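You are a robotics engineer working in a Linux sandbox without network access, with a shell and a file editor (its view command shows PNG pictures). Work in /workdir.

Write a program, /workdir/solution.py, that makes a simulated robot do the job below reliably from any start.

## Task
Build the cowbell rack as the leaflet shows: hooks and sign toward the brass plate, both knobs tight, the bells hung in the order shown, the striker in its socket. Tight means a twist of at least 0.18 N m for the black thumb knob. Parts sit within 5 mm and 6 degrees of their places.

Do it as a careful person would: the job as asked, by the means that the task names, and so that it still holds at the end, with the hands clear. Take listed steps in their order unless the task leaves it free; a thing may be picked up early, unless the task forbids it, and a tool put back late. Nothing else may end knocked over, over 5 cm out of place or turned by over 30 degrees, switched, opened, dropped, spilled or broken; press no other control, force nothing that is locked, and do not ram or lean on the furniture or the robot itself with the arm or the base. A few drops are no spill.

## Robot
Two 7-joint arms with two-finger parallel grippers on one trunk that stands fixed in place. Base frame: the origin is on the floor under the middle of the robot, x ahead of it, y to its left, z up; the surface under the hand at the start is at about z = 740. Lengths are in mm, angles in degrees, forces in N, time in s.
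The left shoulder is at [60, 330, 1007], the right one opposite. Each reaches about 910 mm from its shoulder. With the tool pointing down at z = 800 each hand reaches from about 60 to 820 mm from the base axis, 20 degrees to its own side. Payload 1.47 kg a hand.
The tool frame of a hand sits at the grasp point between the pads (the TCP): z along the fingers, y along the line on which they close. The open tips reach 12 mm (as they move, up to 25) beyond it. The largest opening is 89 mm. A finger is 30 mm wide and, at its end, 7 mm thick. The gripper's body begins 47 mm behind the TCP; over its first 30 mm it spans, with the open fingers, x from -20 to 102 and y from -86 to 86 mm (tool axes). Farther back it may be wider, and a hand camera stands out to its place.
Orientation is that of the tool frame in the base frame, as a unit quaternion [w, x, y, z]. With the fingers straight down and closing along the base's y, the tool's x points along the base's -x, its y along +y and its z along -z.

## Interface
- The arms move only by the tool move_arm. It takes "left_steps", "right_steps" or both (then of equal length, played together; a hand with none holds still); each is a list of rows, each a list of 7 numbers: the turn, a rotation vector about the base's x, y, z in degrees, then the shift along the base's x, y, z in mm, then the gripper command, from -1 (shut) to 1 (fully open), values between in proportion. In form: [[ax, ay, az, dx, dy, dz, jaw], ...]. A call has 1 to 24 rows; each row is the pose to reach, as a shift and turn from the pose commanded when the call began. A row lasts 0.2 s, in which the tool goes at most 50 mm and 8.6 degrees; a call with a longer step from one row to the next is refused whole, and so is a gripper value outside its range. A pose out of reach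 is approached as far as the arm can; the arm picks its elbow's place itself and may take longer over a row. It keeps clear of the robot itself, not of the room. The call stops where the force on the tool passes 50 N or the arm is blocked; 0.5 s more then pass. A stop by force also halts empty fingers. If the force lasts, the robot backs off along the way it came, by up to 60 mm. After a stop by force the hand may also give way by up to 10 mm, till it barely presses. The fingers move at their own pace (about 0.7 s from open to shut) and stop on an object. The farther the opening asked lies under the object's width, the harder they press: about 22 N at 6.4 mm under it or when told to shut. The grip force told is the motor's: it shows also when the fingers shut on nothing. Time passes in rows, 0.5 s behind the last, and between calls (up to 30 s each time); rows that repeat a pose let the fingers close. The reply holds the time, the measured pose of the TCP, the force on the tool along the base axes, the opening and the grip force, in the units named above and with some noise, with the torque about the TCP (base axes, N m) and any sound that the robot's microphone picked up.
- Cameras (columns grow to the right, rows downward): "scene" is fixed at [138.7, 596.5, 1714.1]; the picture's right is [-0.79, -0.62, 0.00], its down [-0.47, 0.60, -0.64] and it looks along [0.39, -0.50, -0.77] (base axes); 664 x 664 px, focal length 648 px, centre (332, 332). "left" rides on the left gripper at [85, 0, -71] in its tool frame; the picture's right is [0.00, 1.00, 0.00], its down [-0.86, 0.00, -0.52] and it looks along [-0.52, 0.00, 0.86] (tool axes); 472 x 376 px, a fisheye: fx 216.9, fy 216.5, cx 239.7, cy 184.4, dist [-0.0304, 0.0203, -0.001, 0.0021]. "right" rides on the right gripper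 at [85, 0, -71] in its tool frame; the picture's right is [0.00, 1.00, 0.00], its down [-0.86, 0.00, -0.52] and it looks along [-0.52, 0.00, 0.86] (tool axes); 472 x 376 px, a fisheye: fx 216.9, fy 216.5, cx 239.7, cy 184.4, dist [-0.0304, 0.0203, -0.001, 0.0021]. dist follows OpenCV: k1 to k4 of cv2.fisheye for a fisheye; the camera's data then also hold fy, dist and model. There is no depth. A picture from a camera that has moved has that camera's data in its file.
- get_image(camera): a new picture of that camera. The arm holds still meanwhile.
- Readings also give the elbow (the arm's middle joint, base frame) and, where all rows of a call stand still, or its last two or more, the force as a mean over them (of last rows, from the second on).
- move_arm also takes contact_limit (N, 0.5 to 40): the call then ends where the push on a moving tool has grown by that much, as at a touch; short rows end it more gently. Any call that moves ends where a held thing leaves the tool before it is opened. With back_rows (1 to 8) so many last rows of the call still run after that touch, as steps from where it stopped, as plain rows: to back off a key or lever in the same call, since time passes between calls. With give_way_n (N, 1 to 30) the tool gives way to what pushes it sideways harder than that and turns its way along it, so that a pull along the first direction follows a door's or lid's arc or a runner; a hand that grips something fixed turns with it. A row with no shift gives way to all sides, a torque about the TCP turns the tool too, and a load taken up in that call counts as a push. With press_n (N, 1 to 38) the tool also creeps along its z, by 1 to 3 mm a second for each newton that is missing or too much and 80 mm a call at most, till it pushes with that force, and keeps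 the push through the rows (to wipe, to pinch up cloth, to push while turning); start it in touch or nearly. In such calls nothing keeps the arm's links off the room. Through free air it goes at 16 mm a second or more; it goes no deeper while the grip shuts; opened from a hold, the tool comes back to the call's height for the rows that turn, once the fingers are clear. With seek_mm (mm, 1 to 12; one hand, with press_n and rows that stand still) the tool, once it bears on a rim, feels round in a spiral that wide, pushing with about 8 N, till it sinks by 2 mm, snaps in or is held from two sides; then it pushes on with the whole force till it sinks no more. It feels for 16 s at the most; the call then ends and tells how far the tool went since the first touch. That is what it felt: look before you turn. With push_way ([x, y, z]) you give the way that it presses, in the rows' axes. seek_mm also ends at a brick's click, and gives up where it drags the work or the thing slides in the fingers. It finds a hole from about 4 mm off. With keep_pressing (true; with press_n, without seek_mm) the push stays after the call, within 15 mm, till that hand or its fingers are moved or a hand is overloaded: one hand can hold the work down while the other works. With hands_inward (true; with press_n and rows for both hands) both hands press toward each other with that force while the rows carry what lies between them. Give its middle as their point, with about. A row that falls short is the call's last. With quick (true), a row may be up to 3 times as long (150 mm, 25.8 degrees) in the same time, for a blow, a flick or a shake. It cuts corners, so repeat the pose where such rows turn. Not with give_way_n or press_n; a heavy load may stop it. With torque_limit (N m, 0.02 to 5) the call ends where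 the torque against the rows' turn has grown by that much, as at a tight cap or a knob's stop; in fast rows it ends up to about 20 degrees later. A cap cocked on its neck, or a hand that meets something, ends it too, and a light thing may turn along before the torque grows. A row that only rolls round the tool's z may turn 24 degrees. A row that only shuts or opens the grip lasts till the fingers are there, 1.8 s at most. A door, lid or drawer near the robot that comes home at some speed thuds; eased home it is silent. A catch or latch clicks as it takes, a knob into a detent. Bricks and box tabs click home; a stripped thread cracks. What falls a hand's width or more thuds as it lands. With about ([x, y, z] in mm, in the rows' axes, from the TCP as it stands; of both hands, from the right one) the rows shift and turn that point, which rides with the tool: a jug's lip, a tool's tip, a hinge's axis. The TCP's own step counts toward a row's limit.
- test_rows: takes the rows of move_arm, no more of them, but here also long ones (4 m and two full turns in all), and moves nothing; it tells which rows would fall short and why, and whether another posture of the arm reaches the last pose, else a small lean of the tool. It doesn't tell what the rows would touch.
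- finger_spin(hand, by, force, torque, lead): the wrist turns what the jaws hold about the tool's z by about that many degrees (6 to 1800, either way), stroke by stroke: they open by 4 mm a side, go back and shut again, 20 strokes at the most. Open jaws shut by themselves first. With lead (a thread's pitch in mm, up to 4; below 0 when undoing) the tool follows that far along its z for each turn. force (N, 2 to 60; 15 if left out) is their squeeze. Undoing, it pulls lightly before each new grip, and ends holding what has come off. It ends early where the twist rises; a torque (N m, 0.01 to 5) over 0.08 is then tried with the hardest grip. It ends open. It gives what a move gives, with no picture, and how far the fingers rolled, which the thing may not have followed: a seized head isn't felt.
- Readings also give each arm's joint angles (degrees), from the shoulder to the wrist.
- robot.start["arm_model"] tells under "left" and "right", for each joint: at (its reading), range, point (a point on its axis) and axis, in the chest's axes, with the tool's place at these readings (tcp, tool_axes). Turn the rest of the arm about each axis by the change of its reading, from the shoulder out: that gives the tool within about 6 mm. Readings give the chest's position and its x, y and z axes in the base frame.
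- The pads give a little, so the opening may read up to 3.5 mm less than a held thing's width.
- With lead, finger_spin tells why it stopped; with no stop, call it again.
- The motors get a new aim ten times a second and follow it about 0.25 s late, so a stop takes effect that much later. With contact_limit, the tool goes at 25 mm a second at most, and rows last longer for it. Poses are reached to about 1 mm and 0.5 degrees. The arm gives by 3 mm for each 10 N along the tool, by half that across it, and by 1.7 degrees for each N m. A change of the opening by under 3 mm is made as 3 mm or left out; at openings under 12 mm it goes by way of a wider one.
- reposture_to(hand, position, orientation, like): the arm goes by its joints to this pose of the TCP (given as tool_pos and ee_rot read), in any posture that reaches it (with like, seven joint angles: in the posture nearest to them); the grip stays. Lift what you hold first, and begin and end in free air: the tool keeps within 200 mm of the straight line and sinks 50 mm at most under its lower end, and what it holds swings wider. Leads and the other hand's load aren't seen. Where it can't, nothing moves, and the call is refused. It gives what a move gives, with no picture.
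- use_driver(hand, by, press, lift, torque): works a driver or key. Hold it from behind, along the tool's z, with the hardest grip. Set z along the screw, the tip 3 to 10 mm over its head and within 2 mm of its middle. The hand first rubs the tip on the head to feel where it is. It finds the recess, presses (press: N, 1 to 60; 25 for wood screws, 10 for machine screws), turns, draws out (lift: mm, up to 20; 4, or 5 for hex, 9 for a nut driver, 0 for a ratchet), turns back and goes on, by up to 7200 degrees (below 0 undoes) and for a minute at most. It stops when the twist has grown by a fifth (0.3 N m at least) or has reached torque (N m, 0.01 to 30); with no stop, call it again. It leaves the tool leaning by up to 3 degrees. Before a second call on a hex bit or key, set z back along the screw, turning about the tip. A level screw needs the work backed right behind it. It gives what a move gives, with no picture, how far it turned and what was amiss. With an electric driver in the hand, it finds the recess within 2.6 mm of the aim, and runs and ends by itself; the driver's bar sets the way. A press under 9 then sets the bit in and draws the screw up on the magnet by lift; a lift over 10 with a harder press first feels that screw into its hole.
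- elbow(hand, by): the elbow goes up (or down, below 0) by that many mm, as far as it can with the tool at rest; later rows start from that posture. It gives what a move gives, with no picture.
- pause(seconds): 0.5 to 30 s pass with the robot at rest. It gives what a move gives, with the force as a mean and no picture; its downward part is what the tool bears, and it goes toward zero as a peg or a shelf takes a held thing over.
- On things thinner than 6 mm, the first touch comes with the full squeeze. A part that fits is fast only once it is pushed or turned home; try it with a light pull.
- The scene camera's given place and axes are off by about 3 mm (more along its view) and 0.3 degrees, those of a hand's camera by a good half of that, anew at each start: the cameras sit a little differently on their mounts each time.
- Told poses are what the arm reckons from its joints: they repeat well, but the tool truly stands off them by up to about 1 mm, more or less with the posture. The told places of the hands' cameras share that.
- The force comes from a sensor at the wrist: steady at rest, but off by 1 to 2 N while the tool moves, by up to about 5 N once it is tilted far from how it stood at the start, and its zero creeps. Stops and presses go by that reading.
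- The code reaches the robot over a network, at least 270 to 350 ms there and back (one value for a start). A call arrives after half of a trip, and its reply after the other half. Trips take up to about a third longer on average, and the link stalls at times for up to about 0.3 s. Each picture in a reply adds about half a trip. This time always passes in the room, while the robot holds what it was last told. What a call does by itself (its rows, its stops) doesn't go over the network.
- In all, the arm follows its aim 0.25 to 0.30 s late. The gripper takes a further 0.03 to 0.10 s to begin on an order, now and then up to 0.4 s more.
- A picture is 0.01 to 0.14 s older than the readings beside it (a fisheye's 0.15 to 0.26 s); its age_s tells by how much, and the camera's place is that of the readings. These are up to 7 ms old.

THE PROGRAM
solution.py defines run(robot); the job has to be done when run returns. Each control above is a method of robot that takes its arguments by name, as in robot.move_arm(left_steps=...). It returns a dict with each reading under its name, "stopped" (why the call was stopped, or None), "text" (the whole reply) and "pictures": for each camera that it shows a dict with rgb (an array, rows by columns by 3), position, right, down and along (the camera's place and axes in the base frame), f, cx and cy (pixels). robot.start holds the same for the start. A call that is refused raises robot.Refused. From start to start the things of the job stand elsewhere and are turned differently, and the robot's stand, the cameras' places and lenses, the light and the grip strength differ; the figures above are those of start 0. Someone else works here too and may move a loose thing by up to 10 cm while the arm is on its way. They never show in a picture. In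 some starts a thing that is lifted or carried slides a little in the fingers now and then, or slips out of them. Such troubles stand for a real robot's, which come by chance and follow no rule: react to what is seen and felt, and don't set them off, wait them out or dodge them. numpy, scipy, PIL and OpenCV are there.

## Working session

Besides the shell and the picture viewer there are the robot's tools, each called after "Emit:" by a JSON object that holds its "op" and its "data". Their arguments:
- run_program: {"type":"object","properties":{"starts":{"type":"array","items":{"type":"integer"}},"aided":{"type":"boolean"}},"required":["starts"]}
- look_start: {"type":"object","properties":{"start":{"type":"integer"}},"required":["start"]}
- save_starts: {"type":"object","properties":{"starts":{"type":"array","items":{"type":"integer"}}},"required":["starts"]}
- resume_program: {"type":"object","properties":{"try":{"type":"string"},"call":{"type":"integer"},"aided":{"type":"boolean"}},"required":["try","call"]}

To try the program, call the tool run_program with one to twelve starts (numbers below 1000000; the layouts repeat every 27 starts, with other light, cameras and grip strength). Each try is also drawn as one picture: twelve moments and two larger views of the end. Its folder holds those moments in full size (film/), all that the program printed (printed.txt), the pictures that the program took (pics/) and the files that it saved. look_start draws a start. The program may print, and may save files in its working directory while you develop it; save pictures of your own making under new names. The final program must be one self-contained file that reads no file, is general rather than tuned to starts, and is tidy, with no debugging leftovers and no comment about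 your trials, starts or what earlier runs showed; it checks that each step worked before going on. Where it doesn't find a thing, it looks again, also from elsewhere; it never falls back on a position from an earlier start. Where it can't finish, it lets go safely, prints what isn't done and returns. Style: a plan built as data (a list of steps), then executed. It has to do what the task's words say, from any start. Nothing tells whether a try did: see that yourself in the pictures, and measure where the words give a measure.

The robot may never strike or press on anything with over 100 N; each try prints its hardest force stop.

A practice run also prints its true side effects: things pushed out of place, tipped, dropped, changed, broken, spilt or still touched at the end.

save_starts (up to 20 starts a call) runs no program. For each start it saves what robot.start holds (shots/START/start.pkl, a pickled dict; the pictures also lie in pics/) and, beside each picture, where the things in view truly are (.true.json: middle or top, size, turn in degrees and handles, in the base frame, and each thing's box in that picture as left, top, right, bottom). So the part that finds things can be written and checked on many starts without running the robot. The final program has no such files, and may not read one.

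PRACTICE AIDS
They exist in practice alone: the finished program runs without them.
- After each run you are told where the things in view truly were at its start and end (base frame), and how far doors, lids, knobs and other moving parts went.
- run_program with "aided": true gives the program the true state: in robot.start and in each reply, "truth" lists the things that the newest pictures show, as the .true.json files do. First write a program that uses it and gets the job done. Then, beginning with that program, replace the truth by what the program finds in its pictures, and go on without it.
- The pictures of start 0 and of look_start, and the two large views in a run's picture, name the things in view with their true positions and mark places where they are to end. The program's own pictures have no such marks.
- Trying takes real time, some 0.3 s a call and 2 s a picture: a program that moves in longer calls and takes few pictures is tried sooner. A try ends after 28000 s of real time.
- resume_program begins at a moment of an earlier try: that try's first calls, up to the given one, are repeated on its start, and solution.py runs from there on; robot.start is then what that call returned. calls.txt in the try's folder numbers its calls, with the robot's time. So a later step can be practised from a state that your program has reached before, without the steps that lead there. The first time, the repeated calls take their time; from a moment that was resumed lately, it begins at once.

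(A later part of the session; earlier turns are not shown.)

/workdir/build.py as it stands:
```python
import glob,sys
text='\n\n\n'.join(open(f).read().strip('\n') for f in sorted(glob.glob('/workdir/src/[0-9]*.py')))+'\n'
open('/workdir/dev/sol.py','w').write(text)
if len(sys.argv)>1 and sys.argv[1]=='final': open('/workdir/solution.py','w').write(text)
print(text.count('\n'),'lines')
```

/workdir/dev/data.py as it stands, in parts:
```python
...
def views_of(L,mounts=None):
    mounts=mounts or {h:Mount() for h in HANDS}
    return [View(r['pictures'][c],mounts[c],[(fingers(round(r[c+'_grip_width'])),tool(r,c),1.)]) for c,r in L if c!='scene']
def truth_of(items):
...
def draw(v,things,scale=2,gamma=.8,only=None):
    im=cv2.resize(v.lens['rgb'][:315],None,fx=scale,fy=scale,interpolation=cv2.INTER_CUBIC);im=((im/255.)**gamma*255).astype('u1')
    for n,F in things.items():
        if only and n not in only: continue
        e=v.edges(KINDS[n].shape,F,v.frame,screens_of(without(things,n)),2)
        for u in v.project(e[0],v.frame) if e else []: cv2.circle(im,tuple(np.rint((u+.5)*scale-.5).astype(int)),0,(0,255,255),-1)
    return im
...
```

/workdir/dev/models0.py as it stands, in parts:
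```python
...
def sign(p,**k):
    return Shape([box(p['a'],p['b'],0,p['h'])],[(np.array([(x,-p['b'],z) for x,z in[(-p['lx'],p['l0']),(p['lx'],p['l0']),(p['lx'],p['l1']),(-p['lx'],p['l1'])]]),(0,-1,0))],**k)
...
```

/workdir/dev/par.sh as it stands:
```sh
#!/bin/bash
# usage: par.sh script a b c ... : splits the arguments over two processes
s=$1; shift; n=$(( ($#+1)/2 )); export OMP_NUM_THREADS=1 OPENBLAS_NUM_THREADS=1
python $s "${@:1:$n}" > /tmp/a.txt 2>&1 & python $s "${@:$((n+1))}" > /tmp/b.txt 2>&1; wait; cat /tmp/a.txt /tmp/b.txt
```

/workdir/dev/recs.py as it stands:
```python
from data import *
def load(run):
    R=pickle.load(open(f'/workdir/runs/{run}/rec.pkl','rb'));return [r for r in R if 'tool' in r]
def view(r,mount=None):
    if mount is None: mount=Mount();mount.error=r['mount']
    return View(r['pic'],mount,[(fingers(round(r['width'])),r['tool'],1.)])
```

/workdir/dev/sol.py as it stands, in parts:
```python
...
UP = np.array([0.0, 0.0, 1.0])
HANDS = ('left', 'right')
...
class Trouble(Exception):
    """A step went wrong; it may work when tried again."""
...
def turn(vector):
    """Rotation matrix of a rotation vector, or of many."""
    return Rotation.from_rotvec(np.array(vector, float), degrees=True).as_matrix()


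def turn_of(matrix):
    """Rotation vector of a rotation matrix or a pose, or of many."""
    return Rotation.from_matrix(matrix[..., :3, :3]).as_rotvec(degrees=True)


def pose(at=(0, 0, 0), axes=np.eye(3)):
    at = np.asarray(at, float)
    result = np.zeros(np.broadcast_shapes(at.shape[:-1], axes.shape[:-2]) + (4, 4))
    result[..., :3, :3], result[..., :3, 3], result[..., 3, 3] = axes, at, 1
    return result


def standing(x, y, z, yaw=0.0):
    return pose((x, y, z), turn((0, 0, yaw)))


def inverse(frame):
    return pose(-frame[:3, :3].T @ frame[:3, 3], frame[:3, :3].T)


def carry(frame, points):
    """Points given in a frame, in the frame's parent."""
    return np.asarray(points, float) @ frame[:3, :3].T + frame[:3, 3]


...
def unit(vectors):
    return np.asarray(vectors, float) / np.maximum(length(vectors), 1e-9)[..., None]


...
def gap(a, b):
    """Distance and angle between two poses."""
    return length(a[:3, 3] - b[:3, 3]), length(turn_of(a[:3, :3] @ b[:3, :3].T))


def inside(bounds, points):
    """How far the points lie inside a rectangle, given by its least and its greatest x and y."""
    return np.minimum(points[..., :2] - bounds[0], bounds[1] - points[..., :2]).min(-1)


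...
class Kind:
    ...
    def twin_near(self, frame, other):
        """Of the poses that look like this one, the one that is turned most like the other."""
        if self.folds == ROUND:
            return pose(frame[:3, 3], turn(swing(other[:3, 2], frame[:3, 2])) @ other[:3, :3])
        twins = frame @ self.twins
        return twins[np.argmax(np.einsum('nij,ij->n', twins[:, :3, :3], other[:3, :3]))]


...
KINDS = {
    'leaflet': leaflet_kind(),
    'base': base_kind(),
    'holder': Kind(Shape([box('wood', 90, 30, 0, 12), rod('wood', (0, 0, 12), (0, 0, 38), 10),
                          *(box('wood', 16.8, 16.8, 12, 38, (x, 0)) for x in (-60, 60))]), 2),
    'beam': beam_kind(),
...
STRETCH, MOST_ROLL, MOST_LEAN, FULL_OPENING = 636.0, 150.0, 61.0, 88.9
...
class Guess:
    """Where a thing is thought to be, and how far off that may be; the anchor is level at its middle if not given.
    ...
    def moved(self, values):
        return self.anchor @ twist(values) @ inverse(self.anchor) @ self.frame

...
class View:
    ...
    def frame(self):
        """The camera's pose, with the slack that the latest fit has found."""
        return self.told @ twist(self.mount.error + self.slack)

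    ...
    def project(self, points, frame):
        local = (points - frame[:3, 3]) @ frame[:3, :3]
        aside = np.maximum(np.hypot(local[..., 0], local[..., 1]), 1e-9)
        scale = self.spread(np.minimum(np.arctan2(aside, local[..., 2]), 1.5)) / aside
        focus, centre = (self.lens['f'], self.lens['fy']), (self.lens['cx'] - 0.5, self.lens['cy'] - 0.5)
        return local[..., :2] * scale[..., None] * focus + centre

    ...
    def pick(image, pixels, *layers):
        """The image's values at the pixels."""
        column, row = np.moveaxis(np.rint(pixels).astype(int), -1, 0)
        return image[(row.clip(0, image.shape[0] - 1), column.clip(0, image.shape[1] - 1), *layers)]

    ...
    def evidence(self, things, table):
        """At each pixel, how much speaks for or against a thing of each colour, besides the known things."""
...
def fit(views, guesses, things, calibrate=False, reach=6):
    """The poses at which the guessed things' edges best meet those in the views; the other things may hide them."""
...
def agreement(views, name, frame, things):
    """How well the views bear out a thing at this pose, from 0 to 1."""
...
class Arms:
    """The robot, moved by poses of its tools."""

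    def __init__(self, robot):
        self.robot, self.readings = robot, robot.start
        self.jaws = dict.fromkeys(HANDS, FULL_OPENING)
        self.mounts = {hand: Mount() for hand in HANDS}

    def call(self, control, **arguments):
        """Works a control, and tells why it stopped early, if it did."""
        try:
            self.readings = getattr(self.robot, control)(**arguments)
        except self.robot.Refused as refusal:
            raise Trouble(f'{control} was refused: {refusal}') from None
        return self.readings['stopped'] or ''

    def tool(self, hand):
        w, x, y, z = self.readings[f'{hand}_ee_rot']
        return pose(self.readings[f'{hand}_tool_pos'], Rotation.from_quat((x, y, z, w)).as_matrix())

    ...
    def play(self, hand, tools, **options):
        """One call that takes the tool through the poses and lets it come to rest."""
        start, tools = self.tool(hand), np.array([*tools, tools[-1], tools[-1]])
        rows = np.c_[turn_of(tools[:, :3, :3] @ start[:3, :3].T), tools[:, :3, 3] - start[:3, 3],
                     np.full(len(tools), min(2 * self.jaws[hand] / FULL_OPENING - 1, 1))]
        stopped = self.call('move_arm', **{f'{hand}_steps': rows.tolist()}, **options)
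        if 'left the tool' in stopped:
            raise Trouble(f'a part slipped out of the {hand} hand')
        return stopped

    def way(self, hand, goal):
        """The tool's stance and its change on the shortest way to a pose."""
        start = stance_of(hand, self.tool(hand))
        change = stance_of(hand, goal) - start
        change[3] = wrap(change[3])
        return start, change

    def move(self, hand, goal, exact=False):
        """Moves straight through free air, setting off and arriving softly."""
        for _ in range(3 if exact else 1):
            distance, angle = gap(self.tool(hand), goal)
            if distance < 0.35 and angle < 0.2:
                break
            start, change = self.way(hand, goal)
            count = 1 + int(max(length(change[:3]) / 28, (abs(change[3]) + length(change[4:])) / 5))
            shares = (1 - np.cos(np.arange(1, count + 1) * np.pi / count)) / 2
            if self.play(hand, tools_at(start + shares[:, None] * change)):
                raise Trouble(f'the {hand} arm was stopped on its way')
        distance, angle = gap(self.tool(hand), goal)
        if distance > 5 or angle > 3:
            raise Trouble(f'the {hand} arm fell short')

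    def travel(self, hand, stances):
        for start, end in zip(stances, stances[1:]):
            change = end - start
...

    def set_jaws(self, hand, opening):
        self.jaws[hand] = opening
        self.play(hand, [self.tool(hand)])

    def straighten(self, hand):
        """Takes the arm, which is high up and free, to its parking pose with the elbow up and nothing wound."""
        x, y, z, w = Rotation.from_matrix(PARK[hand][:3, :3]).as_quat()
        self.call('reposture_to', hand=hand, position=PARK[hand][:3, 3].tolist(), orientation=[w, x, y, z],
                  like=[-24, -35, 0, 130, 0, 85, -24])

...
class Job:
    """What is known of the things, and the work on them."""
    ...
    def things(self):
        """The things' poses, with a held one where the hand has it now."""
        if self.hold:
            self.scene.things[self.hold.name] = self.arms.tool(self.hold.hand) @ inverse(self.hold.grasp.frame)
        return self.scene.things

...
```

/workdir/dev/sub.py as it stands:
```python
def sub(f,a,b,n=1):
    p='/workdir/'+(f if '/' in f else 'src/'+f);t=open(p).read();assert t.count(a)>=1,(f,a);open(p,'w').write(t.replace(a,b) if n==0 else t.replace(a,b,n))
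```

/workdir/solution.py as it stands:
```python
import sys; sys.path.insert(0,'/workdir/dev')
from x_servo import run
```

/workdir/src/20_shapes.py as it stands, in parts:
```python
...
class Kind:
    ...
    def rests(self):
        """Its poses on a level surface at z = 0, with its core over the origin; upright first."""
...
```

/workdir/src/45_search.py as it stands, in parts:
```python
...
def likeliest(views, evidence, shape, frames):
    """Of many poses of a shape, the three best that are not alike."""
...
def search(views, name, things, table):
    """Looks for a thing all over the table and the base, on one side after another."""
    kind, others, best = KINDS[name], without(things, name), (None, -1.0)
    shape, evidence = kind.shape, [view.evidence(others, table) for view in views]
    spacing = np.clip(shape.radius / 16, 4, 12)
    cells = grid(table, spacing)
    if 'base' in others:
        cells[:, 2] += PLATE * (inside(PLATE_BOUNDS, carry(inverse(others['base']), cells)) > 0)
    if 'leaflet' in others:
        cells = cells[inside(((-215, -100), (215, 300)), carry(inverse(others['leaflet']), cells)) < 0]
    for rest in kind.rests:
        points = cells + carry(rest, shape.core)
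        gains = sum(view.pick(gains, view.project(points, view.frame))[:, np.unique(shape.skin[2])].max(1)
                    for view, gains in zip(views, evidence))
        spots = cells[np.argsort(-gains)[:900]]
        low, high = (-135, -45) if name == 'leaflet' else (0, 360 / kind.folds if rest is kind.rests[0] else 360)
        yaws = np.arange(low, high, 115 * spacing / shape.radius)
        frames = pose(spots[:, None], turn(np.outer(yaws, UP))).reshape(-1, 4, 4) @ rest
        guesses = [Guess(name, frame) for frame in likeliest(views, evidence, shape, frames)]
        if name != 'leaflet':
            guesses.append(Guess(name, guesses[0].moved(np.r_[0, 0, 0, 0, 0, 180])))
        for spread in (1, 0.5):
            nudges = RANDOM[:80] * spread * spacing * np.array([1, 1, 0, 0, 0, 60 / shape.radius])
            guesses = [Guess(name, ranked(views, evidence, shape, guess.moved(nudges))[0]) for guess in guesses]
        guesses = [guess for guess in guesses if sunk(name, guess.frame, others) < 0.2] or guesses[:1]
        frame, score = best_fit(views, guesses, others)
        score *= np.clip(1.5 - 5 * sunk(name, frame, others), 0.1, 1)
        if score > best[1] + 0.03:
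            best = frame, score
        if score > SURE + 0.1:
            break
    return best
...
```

```bash
cd /workdir && cat > /tmp/e2.py <<'E'
import sys; sys.path.insert(0,'/workdir/dev')
from sub import sub
A='60_arms.py'
sub(A,'''    """The robot, moved by poses of its tools."""

    def __init__(self, robot):
        self.robot, self.readings = robot, robot.start
''','''    """The robot, moved by poses of its tools. `aims` are the commanded poses, from which the rows count."""

    def __init__(self, robot):
        self.robot, self.readings = robot, robot.start
        self.aims = {hand: self.tool(hand) for hand in HANDS}
''')
sub(A,'''    def call(self, control, **arguments):
        """Works a control, and tells why it stopped early, if it did."""
        try:
            self.readings = getattr(self.robot, control)(**arguments)
        except self.robot.Refused as refusal:
            raise Trouble(f'{control} was refused: {refusal}') from None
        return self.readings['stopped'] or ''
''','''    def call(self, arm, control, **arguments):
        """Works a control of an arm, and tells why it stopped early, if it did."""
        try:
            self.readings = getattr(self.robot, control)(**arguments)
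        except self.robot.Refused as refusal:
            raise Trouble(f'{control} was refused: {refusal}') from None
        self.aims[arm] = self.tool(arm)
        return self.readings['stopped'] or ''
''')
sub(A,'''        start, tools = self.tool(hand), np.array([*tools, tools[-1], tools[-1]])
        rows = np.c_[turn_of(tools[:, :3, :3] @ start[:3, :3].T), tools[:, :3, 3] - start[:3, 3],
                     np.full(len(tools), min(2 * self.jaws[hand] / FULL_OPENING - 1, 1))]
        stopped = self.call('move_arm', **{f'{hand}_steps': rows.tolist()}, **options)
        if 'left the tool' in stopped:
            raise Trouble(f'a part slipped out of the {hand} hand')
        return stopped
''','''        aim, tools = self.aims[hand], np.array([*tools, tools[-1]])
        rows = np.c_[turn_of(tools[:, :3, :3] @ aim[:3, :3].T), tools[:, :3, 3] - aim[:3, 3],
                     np.full(len(tools), min(2 * self.jaws[hand] / FULL_OPENING - 1, 1))]
        stopped = self.call(hand, 'move_arm', **{f'{hand}_steps': rows.tolist()}, **options)
        if 'left the tool' in stopped:
            raise Trouble(f'a part slipped out of the {hand} hand')
        if not stopped and 'press_n' not in options:
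            self.aims[hand] = tools[-1]
        return stopped
''')
sub(A,'''    def move(self, hand, goal, exact=False):
        """Moves straight through free air, setting off and arriving softly."""
        for _ in range(3 if exact else 1):
            distance, angle = gap(self.tool(hand), goal)
            if distance < 0.35 and angle < 0.2:
                break
            start, change = self.way(hand, goal)
''','''    def move(self, hand, goal):
        """Moves straight through free air, setting off and arriving softly, and corrects what it misses by."""
        distance, angle = gap(self.aims[hand], goal)
        for _ in range(3 if distance > 0.3 or angle > 0.1 else 0):
            start, change = self.way(hand, goal)
''')
sub(A,'''                raise Trouble(f'the {hand} arm was stopped on its way')
        distance, angle = gap(self.tool(hand), goal)
        if distance > 5''','''                raise Trouble(f'the {hand} arm was stopped on its way')
            distance, angle = gap(self.tool(hand), goal)
            arrived = distance < 1.6 and angle < 0.7
            self.aims[hand] = between(goal, self.tool(hand), 0.3 if arrived else 1)
            if arrived:
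                break
        if distance > 5''')
sub(A,'''        self.call('reposture_to', hand=hand,''','''        self.call(hand, 'reposture_to', hand=hand,''')
sub(A,'''    def set_jaws(self, hand, opening):''','''    def spin(self, hand, degrees, **options):
        """Turns the held knob along its thread."""
        return self.call(hand, 'finger_spin', hand=hand, by=degrees, force=20, lead=float(np.sign(degrees)), **options)

    def set_jaws(self, hand, opening):''')
sub('10_geometry.py','''def inside(''','''def between(a, b, share):
    return pose(a[:3, 3] + share * (b - a)[:3, 3], turn(share * turn_of(b[:3, :3] @ a[:3, :3].T)) @ a[:3, :3])


def inside(''')
E
python /tmp/e2.py && python build.py && cat > dev/t_survey.py <<'E'
"""Replays recorded survey views through Job.survey; prints errors against the truth and saves the mounts."""
from recs import *
import sol,time
class Rb:
    Refused=KeyError
    start={f'{h}_{k}':v for h in HANDS for k,v in(('tool_pos',[400,0,1000]),('ee_rot',[0,0,1,0]))}
def survey(tag):
    j=Job(Rb());a=j.arms
    if tag.isdigit():
        L=[x for x in pickle.load(open(f'/workdir/runs/014_start{tag}/log.pkl','rb')) if x[0]!='scene'];V=views_of(L,a.mounts);T=truth_of([t for c,r in L for t in r['truth']])
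    else:
        R=load(tag)[:8];V=[view(r,a.mounts[r['hand']]) for r in R];T=truth_of([t for r in R for t in r['truth']])
    it=iter(V);a.look=lambda h:next(it);a.play=a.travel=a.straighten=lambda *x:None
    j.survey();return j,V,T
if __name__=='__main__':
  for tag in sys.argv[1:]:
    t0=time.time();j,V,T=survey(tag);E=[];sc=[]
    for n,F in j.things.items():
        c=[T[k] for k in T if KINDS[k] is KINDS[n]]
        sc.append(agreement(V,n,F,j.things))
        if c and n not in('leaflet','holder'):
            e=min([gap(KINDS[n].twin_near(F,G),G) for G in c]);E.append(e[0])
            if e[0]>4 or e[1]>5: print('  ',n,np.round(e,1),round(sc[-1],2))
    print(tag,round(time.time()-t0),f'err {np.median(E):.1f} max {max(E):.1f} score min {min(sc):.2f} med {np.median(sc):.2f}',j.doubted or '',flush=True)
    pickle.dump({h:(m.error,m.information,m.table_colour) for h,m in j.arms.mounts.items()},open(f'/workdir/v/mount_{tag}.pkl','wb'))
E
cd dev && ./par.sh t_survey.py 0 1 2 3 4 5 6 7 8 9 10 11 016_start0 016_start2 016_start3 016_start6
```

```text
1760 lines
0 15 err 0.9 max 1.6 score min 0.73 med 0.82 
   sign [510.  125.4] 0.56
   white bell [533.6 114.8] 0.49
1 21 err 1.1 max 533.6 score min 0.22 med 0.77 {'white bell', 'leaflet', 'sign'}
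2 17 err 0.8 max 2.8 score min 0.60 med 0.78 
3 16 err 1.0 max 1.4 score min 0.73 med 0.81 
4 16 err 1.2 max 1.9 score min 0.68 med 0.79 
5 16 err 0.9 max 2.0 score min 0.68 med 0.79 
6 15 err 1.2 max 1.7 score min 0.68 med 0.79 
7 15 err 1.0 max 1.7 score min 0.68 med 0.80 
8 15 err 1.1 max 1.6 score min 0.70 med 0.79 
9 16 err 1.2 max 1.8 score min 0.72 med 0.79 
10 16 err 0.6 max 1.3 score min 0.65 med 0.77 
11 16 err 1.6 max 2.4 score min 0.67 med 0.75 
016_start0 16 err 1.0 max 1.9 score min 0.73 med 0.81 
016_start2 17 err 1.0 max 2.9 score min 0.58 med 0.77 {'white bell'}
   beam [ 26.9 180. ] 0.58
016_start3 17 err 1.6 max 26.9 score min 0.58 med 0.81 {'beam'}
016_start6 15 err 1.0 max 1.6 score min 0.69 med 0.79 
```

```bash
cd /workdir && cat > /tmp/e3.py <<'E'
import sys; sys.path.insert(0,'/workdir/dev')
from sub import sub
sub('45_search.py','''        guesses = [Guess(name, frame) for frame in likeliest(views, evidence, shape, frames)]
        if name != 'leaflet':
            guesses.append(Guess(name, guesses[0].moved(np.r_[0, 0, 0, 0, 0, 180])))
''','''        frames = likeliest(views, evidence, shape, frames)
        if name != 'leaflet':
            core = pose(carry(frames[0], shape.core))
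            frames.append(core @ standing(0, 0, 0, 180) @ inverse(core) @ frames[0])
        guesses = [Guess(name, frame) for frame in frames]
''')
E
python /tmp/e3.py && python build.py && cd dev && cat > t_v.py <<'E'
from t_survey import *
j,V,T=survey('016_start3')
print(j.doubted,j.things['beam'][:3,3],T['beam'][:3,3],turn_of(T['beam']))
F=fit(V,[Guess('beam',T['beam'])],j.things)[0];print(agreement(V,'beam',F,j.things),agreement(V,'beam',j.things['beam'],j.things))
cv2.imwrite('/tmp/a.png',np.vstack([np.hstack([draw(v,{**j.things,'beam':F},1,only=['beam']) for v in V[i:i+4]]) for i in (0,4)])[...,::-1])
E
python t_v.py
```

```text
1762 lines
{'beam'} [494.96  -6.81 766.93] [495.29  -7.01 740.  ] [  0.   0. -82.]
0.7574889752396916 0.4775339236005568
```

View /tmp/a.png

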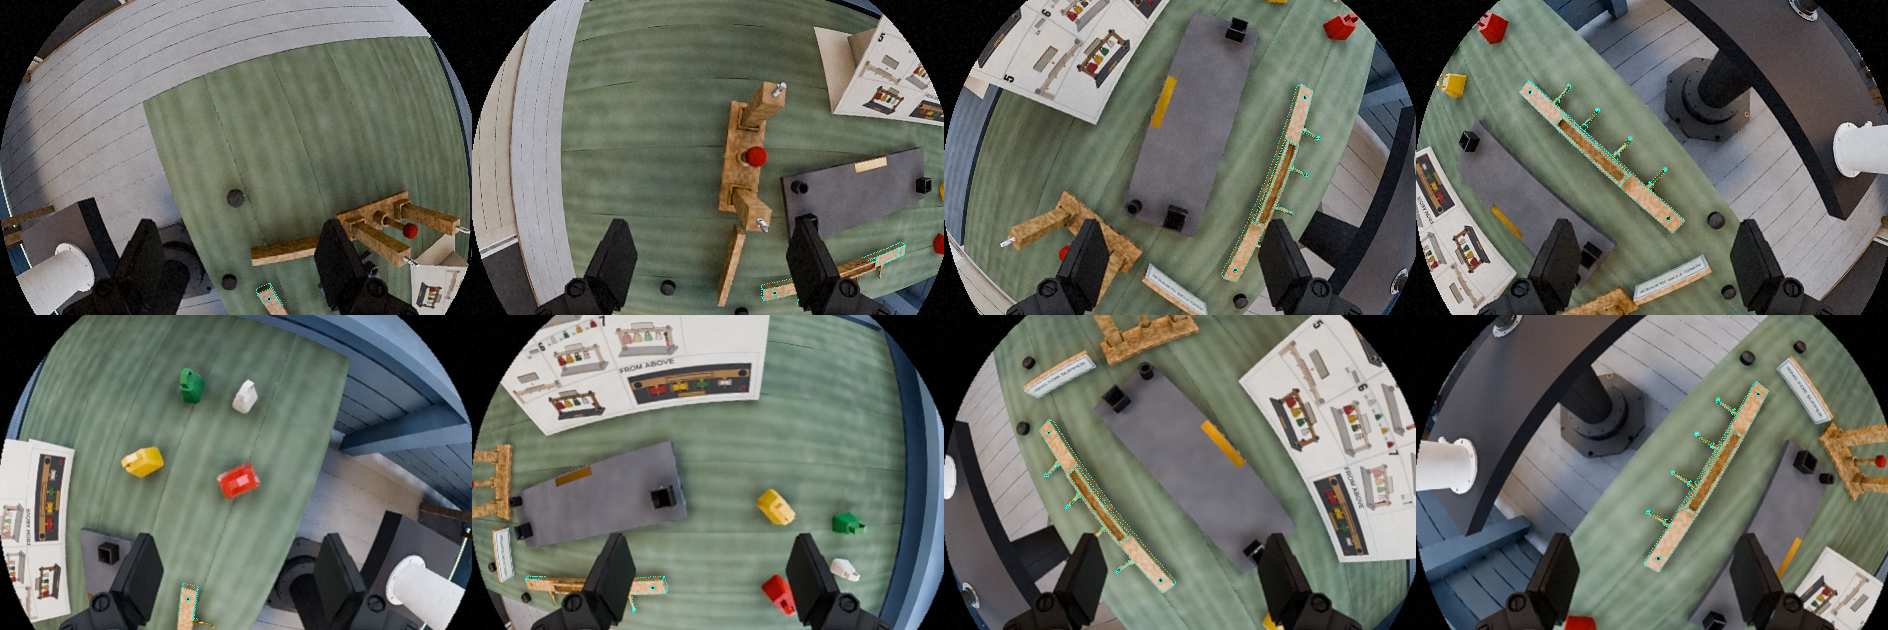

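```bash
cd /workdir/dev && cat > t_v.py <<'E'
from t_survey import *
bf=sol.best_fit
def b(views,guesses,things,reach=5):
    if guesses[0].name=='beam':
        for g in guesses:
            f,s=bf(views,[g],things,reach);print(g.frame[:3,3],turn_of(g.frame),'->',f[:3,3],turn_of(f),round(s,2))
        print([m.error for m in {v.mount for v in views}])
    return bf(views,guesses,things,reach)
sol.best_fit=b
j,V,T=survey('016_start3');print([m.error for m in j.arms.mounts.values()])
E
python t_v.py
```

```text
[1090. -701.  740.] [ 0.    0.   42.74] -> [1090. -701.  740.] [ 0.    0.   42.74] 0.0
[1090. -701.  740.] [ 0.    0.   56.98] -> [1090. -701.  740.] [ 0.    0.   56.98] 0.0
[1090. -701.  740.] [ 0.    0.   71.23] -> [1090. -701.  740.] [ 0.    0.   71.23] 0.0
[1101.07 -699.66  740.  ] [  -0.     -0.   -136.45] -> [1101.18 -699.72  740.  ] [  -0.     -0.   -136.27] 0.0
[array([ 0.49,  0.42,  1.27, -0.13,  0.02,  0.02]), array([-0.57,  0.26, -0.08, -0.02, -0.02, -0.08])]
[505.44  11.13 754.  ] [-64.94 -75.65  75.65] -> [505.47   9.39 754.  ] [-65.23 -75.26  75.25] 0.53
[481.8    2.06 754.  ] [-72.47  64.06 -64.06] -> [483.15  -3.8  754.  ] [-72.91  63.31 -63.31] 0.51
[504.35   7.77 754.  ] [-64.85 -75.78  75.78] -> [505.95   4.81 754.  ] [-65.25 -75.23  75.22] 0.53
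[480.75   7.84 754.  ] [-72.54  63.95 -63.95] -> [482.34   2.39 754.  ] [-72.92  63.29 -63.28] 0.5
[array([ 0.49,  0.42,  1.27, -0.13,  0.02,  0.02]), array([-0.57,  0.26, -0.08, -0.02, -0.02, -0.08])]
[496.62  -4.08 767.  ] [117.23 136.59   0.  ] -> [496.63  -6.74 766.99] [-117.97 -135.94   -0.  ] 0.66
[1090. -701.  767.] [  83.18 -159.63   -0.  ] -> [1090. -701.  767.] [  83.18 -159.63   -0.  ] 0.0
[1066. -713.  767.] [  73.11 -164.49   -0.  ] -> [1066. -713.  767.] [  73.11 -164.49   -0.  ] 0.0
[492.13  19.42 767.  ] [ 135.57 -118.4    -0.  ] -> [493.3   16.75 766.99] [-135.94  117.97    0.  ] 0.5
[array([ 0.49,  0.42,  1.27, -0.13,  0.02,  0.02]), array([-0.57,  0.26, -0.08, -0.02, -0.02, -0.08])]
[array([-2.62,  0.04, -0.71, -0.1 ,  0.33, -0.01]), array([ 1.5 ,  1.  ,  0.72, -0.1 , -0.17, -0.1 ])]
```

```bash
cd /workdir/dev && cat > t_v.py <<'E'
from t_survey import *
j,V,T=survey('016_start3')
F=fit(V,[Guess('beam',T['beam'])],j.things)[0];sh=KINDS['beam'].shape;pl,no,la=sh.skin
oth={k:j.things[k] for k in('leaflet','base','holder')}
for v in V:
    px=v.project(carry(F,pl),v.frame);g=v.pick(v.evidence(oth,j.scene.table),px,la);fa=.2+dot(unit(v.frame[:3,3]-carry(F,pl)),no@F[:3,:3].T).clip(0)
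    top=(no[:,2]>.9)&(la==LAYER['wood'])&v.pick(v.clear,px)
    lg=np.log(v.pick(v.lens['rgb'],px)[top].astype(float)+10);t=np.c_[lg[:,0]-lg[:,1],lg[:,2]-lg[:,1],lg.mean(1)]-v.mount.table_colour
    print([round((g*fa)[la==l].sum()) for l in np.unique(la)],v.pick(v.colours,px)[top].mean(0) if top.any() else '',np.percentile(t,(25,50,75),0).T.ravel() if top.any() else '',v.mount.table_colour)
E
python t_v.py
```

```text
[-4, 0] [0.   0.   0.   0.9  0.08 0.06 0.   0.   0.99] [ 0.31  0.31  0.33 -0.02 -0.01 -0.    0.27  0.29  0.31] [-0.12 -0.19  4.7 ]
[16, -3] [0.   0.   0.   0.62 0.35 0.25 0.   0.   0.98] [ 0.3   0.32  0.37 -0.07 -0.01  0.02  0.33  0.4   0.43] [-0.12 -0.19  4.7 ]
[128, 18] [0.   0.   0.   0.21 0.75 0.51 0.   0.   0.96] [ 0.34  0.4   0.52 -0.52 -0.12 -0.07 -0.24  0.26  0.4 ] [-0.12 -0.19  4.7 ]
[93, 28] [0.   0.   0.   0.24 0.72 0.48 0.   0.   0.96] [ 0.33  0.39  0.51 -0.4  -0.11 -0.01 -0.11  0.29  0.43] [-0.12 -0.19  4.7 ]
[29, 0] [0.   0.   0.   0.01 0.93 0.65 0.   0.   0.95] [ 0.32  0.34  0.34 -0.08 -0.06 -0.06  0.39  0.42  0.45] [-0.11 -0.19  4.75]
[31, -3] [0.   0.   0.   0.04 0.9  0.63 0.   0.   0.95] [ 0.32  0.34  0.4  -0.19 -0.08 -0.04  0.26  0.4   0.43] [-0.11 -0.19  4.75]
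[140, 14] [0.   0.   0.   0.15 0.79 0.55 0.   0.   0.96] [ 0.35  0.38  0.51 -0.48 -0.14 -0.08 -0.13  0.29  0.39] [-0.11 -0.19  4.75]
[123, 34] [0.   0.   0.   0.16 0.8  0.54 0.   0.   0.96] [ 0.34  0.39  0.53 -0.62 -0.16 -0.08 -0.25  0.23  0.36] [-0.11 -0.19  4.75]
```

```bash
cd /workdir && cat > /tmp/e3.py <<'E'
import sys; sys.path.insert(0,'/workdir/dev')
from sub import sub
sub('45_search.py','''    spacing = np.clip(shape.radius / 16, 4, 12)
''','''    spacing = np.clip(shape.radius / 16, 4, 7 if kind.pinches else 12)
''')
sub('45_search.py','''        spots = cells[np.argsort(-gains)[:900]]
''','''        spots = cells[np.argsort(-gains)[:np.clip(np.sum(gains > 0.3), 20, 900)]]
''')
E
python /tmp/e3.py && python build.py && cd dev && ./par.sh t_survey.py 0 1 2 3 4 5 6 7 8 9 10 11 016_start0 016_start2 016_start3 016_start6
```

```text
1762 lines
0 14 err 0.9 max 1.6 score min 0.73 med 0.82 
   sign [508.9 125.5] 0.57
   white bell [533.2 115. ] 0.43
1 19 err 1.1 max 533.2 score min 0.25 med 0.77 {'white bell', 'leaflet', 'sign'}
2 14 err 0.8 max 2.8 score min 0.60 med 0.78 
3 13 err 1.0 max 1.4 score min 0.73 med 0.81 
4 13 err 1.2 max 1.9 score min 0.68 med 0.79 
5 13 err 0.9 max 2.0 score min 0.68 med 0.79 
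6 12 err 1.2 max 1.7 score min 0.68 med 0.79 
7 13 err 1.0 max 1.7 score min 0.68 med 0.80 
8 14 err 1.1 max 1.6 score min 0.70 med 0.79 
9 14 err 1.2 max 1.8 score min 0.71 med 0.79 
10 14 err 0.6 max 1.3 score min 0.65 med 0.77 
11 15 err 1.5 max 2.3 score min 0.67 med 0.74 
016_start0 14 err 1.0 max 1.9 score min 0.73 med 0.81 
016_start2 15 err 1.0 max 2.9 score min 0.58 med 0.77 {'white bell'}
016_start3 13 err 1.0 max 1.5 score min 0.70 med 0.83 
016_start6 13 err 1.0 max 1.6 score min 0.69 med 0.79 
```

```bash
cd /workdir/dev && cat > t_v.py <<'E'
from t_survey import *
j,V,T=survey('1')
for n,F in j.things.items(): print(n,F[:3,3],turn_of(F),round(agreement(V,n,F,j.things),2),T[n][:3,3] if n in T else '')
print(j.scene.table)
cv2.imwrite('/tmp/a.png',np.vstack([np.hstack([draw(v,j.things,1) for v in V[i:i+4]]) for i in (0,4)])[...,::-1])
E
python t_v.py
```

```text
leaflet [ 961.41 -104.44  740.  ] [ -0.    -0.   -37.33] 0.25 
base [817.29  13.84 740.  ] [ -0.01   0.02 -82.14] 0.73 [818.  14. 740.]
holder [626.16 337.19 739.98] [   0.      0.02 -165.15] 0.69 [626. 338. 740.]
beam [559.38  60.83 740.01] [ 0.   -0.01 94.9 ] 0.74 [560.58  61.13 740.  ]
first post [683.56 352.84 751.99] [   0.01    0.02 -164.67] 0.81 [568. 323. 752.]
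second post [568.01 321.86 751.99] [   0.01    0.02 -164.78] 0.8 [684. 354. 752.]
striker [625.92 337.32 751.99] [   0.      0.01 -165.57] 0.78 [626. 338. 752.]
sign [992.46  86.83 740.  ] [ -0.    -0.   -95.53] 0.57 [661. 473. 740.]
red bell [ 571.58 -300.91  740.  ] [ 0.    0.   -0.35] 0.8 [ 572. -300.  740.]
yellow bell [ 591.24 -216.78  740.  ] [ -0.     0.   164.09] 0.81 [ 592. -216.  740.]
green bell [ 678.47 -392.1   740.  ] [  0.   -0.  -91.1] 0.77 [ 679. -391.  740.]
white bell [982.7  -58.41 761.42] [-78.17  73.32  67.72] 0.43 [ 628. -456.  740.]
first knob [496.73 289.7  740.  ] [  0.     0.   174.15] 0.82 [678.  68. 740.]
second knob [677.33  67.12 740.  ] [ -0.     0.   -20.52] 0.78 [497. 290. 740.]
[[ 477. -603.]
 [1183.  673.]]
```

View /tmp/a.png

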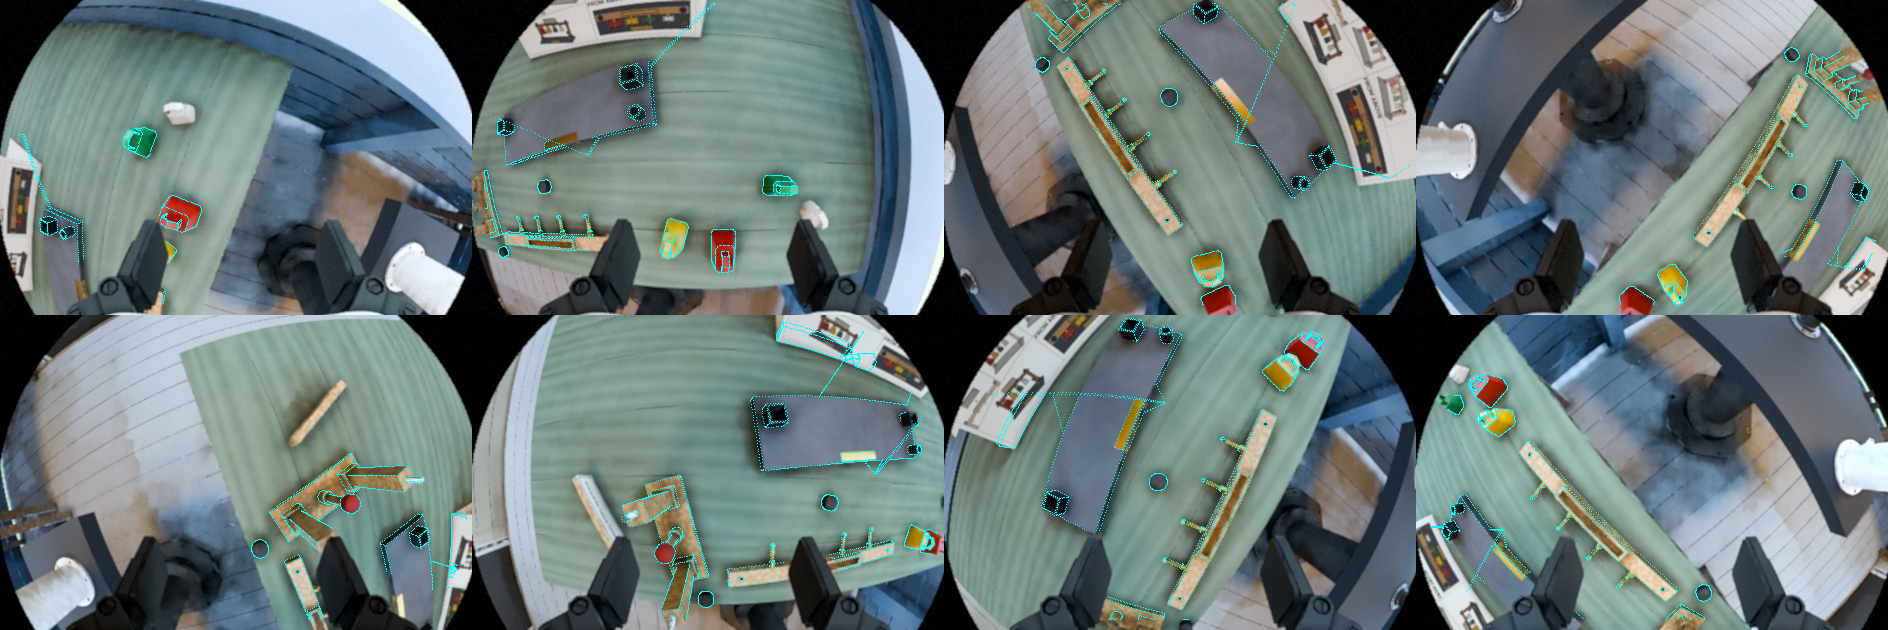

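```bash
cd /workdir && cat > /tmp/e3.py <<'E'
import sys; sys.path.insert(0,'/workdir/dev')
from sub import sub
sub('45_search.py','''        low, high = (-135, -45) if name == 'leaflet' else (0, 360 / kind.folds if rest is kind.rests[0] else 360)
        yaws = np.arange(low, high, 115 * spacing / shape.radius)
        frames = pose(spots[:, None], turn(np.outer(yaws, UP))).reshape(-1, 4, 4) @ rest
        frames = likeliest(views, evidence, shape, frames)
        if name != 'leaflet':
            core = pose(carry(frames[0], shape.core))
            frames.append(core @ standing(0, 0, 0, 180) @ inverse(core) @ frames[0])
        guesses = [Guess(name, frame) for frame in frames]
''','''        yaws = np.arange(0, 360 / kind.folds if rest is kind.rests[0] else 360, 115 * spacing / shape.radius)
        if name == 'leaflet':
            spots, yaws = cells, yaws[abs(yaws - 270) < 45]
        frames = pose(spots[:, None], turn(np.outer(yaws, UP))).reshape(-1, 4, 4) @ rest
        frames = likeliest(views, evidence, shape, frames)
        core = pose(carry(frames[0], shape.core))
        guesses = [Guess(name, frame) for frame in (*frames, core @ standing(0, 0, 0, 180) @ inverse(core) @ frames[0])]
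''')
E
python /tmp/e3.py && python build.py && cd dev && sed -i "s/print(tag,round/print(tag,j.things['leaflet'][:2,3].round(),round(turn_of(j.things['leaflet'])[2]),round(sc[0],2),round/" t_survey.py && ./par.sh t_survey.py 0 1 2 3 4 5 6 7 8 9 10 11 016_start0 016_start2 016_start3 016_start6
```

```text
1761 lines
0 [946. -14.] -87 0.75 15 err 0.9 max 1.6 score min 0.73 med 0.82 
   base [30.2  0.1] 0.53
1 [1067.  -35.] 85 0.6 15 err 1.2 max 30.2 score min 0.53 med 0.78 {'base'}
2 [911.   7.] -88 0.78 17 err 0.8 max 2.8 score min 0.59 med 0.78 
3 [ 925. -140.] -85 0.81 14 err 1.0 max 1.4 score min 0.73 med 0.81 
4 [956.  -9.] -94 0.74 15 err 1.2 max 1.9 score min 0.68 med 0.79 
5 [932. -68.] -93 0.79 15 err 0.9 max 2.0 score min 0.68 med 0.79 
6 [861.  10.] -86 0.77 16 err 1.2 max 1.7 score min 0.68 med 0.79 
7 [915.  85.] -93 0.79 16 err 1.0 max 1.7 score min 0.68 med 0.80 
8 [ 913. -122.] -88 0.79 15 err 1.1 max 1.6 score min 0.70 med 0.79 
9 [974. -14.] -91 0.72 15 err 1.2 max 1.8 score min 0.71 med 0.79 
10 [975. -65.] -86 0.77 15 err 0.6 max 1.3 score min 0.65 med 0.77 
11 [ 955. -160.] -98 0.71 15 err 1.5 max 2.3 score min 0.67 med 0.74 
016_start0 [946. -14.] -87 0.75 15 err 1.0 max 1.9 score min 0.73 med 0.81 
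016_start2 [911.   7.] -88 0.77 17 err 1.0 max 2.9 score min 0.58 med 0.77 {'white bell'}
016_start3 [ 925. -140.] -85 0.81 16 err 1.0 max 1.5 score min 0.70 med 0.83 
016_start6 [861.   9.] -86 0.77 16 err 0.9 max 1.6 score min 0.69 med 0.79 
```

```bash
cd /workdir && cat > /tmp/e3.py <<'E'
import sys; sys.path.insert(0,'/workdir/dev')
from sub import sub
sub('45_search.py','''        core = pose(carry(frames[0], shape.core))
        guesses = [Guess(name, frame) for frame in (*frames, core @ standing(0, 0, 0, 180) @ inverse(core) @ frames[0])]
''','''        if name != 'leaflet':
            core = pose(carry(frames[0], shape.core))
            frames.append(core @ standing(0, 0, 0, 180) @ inverse(core) @ frames[0])
        guesses = [Guess(name, frame) for frame in frames]
''')
E
python /tmp/e3.py && python build.py && cd dev && ./par.sh t_survey.py 1 10; python t_v.py | head -2
```

```text
1763 lines
1 [1064.  -62.] -95 0.66 15 err 1.1 max 1.7 score min 0.66 med 0.78 
10 [975. -65.] -86 0.77 15 err 0.6 max 1.3 score min 0.65 med 0.77 
leaflet [1064.05  -61.8   740.  ] [  0.    -0.   -95.19] 0.66 
base [817.33  13.8  740.  ] [ -0.01   0.03 -82.17] 0.72 [818.  14. 740.]
```

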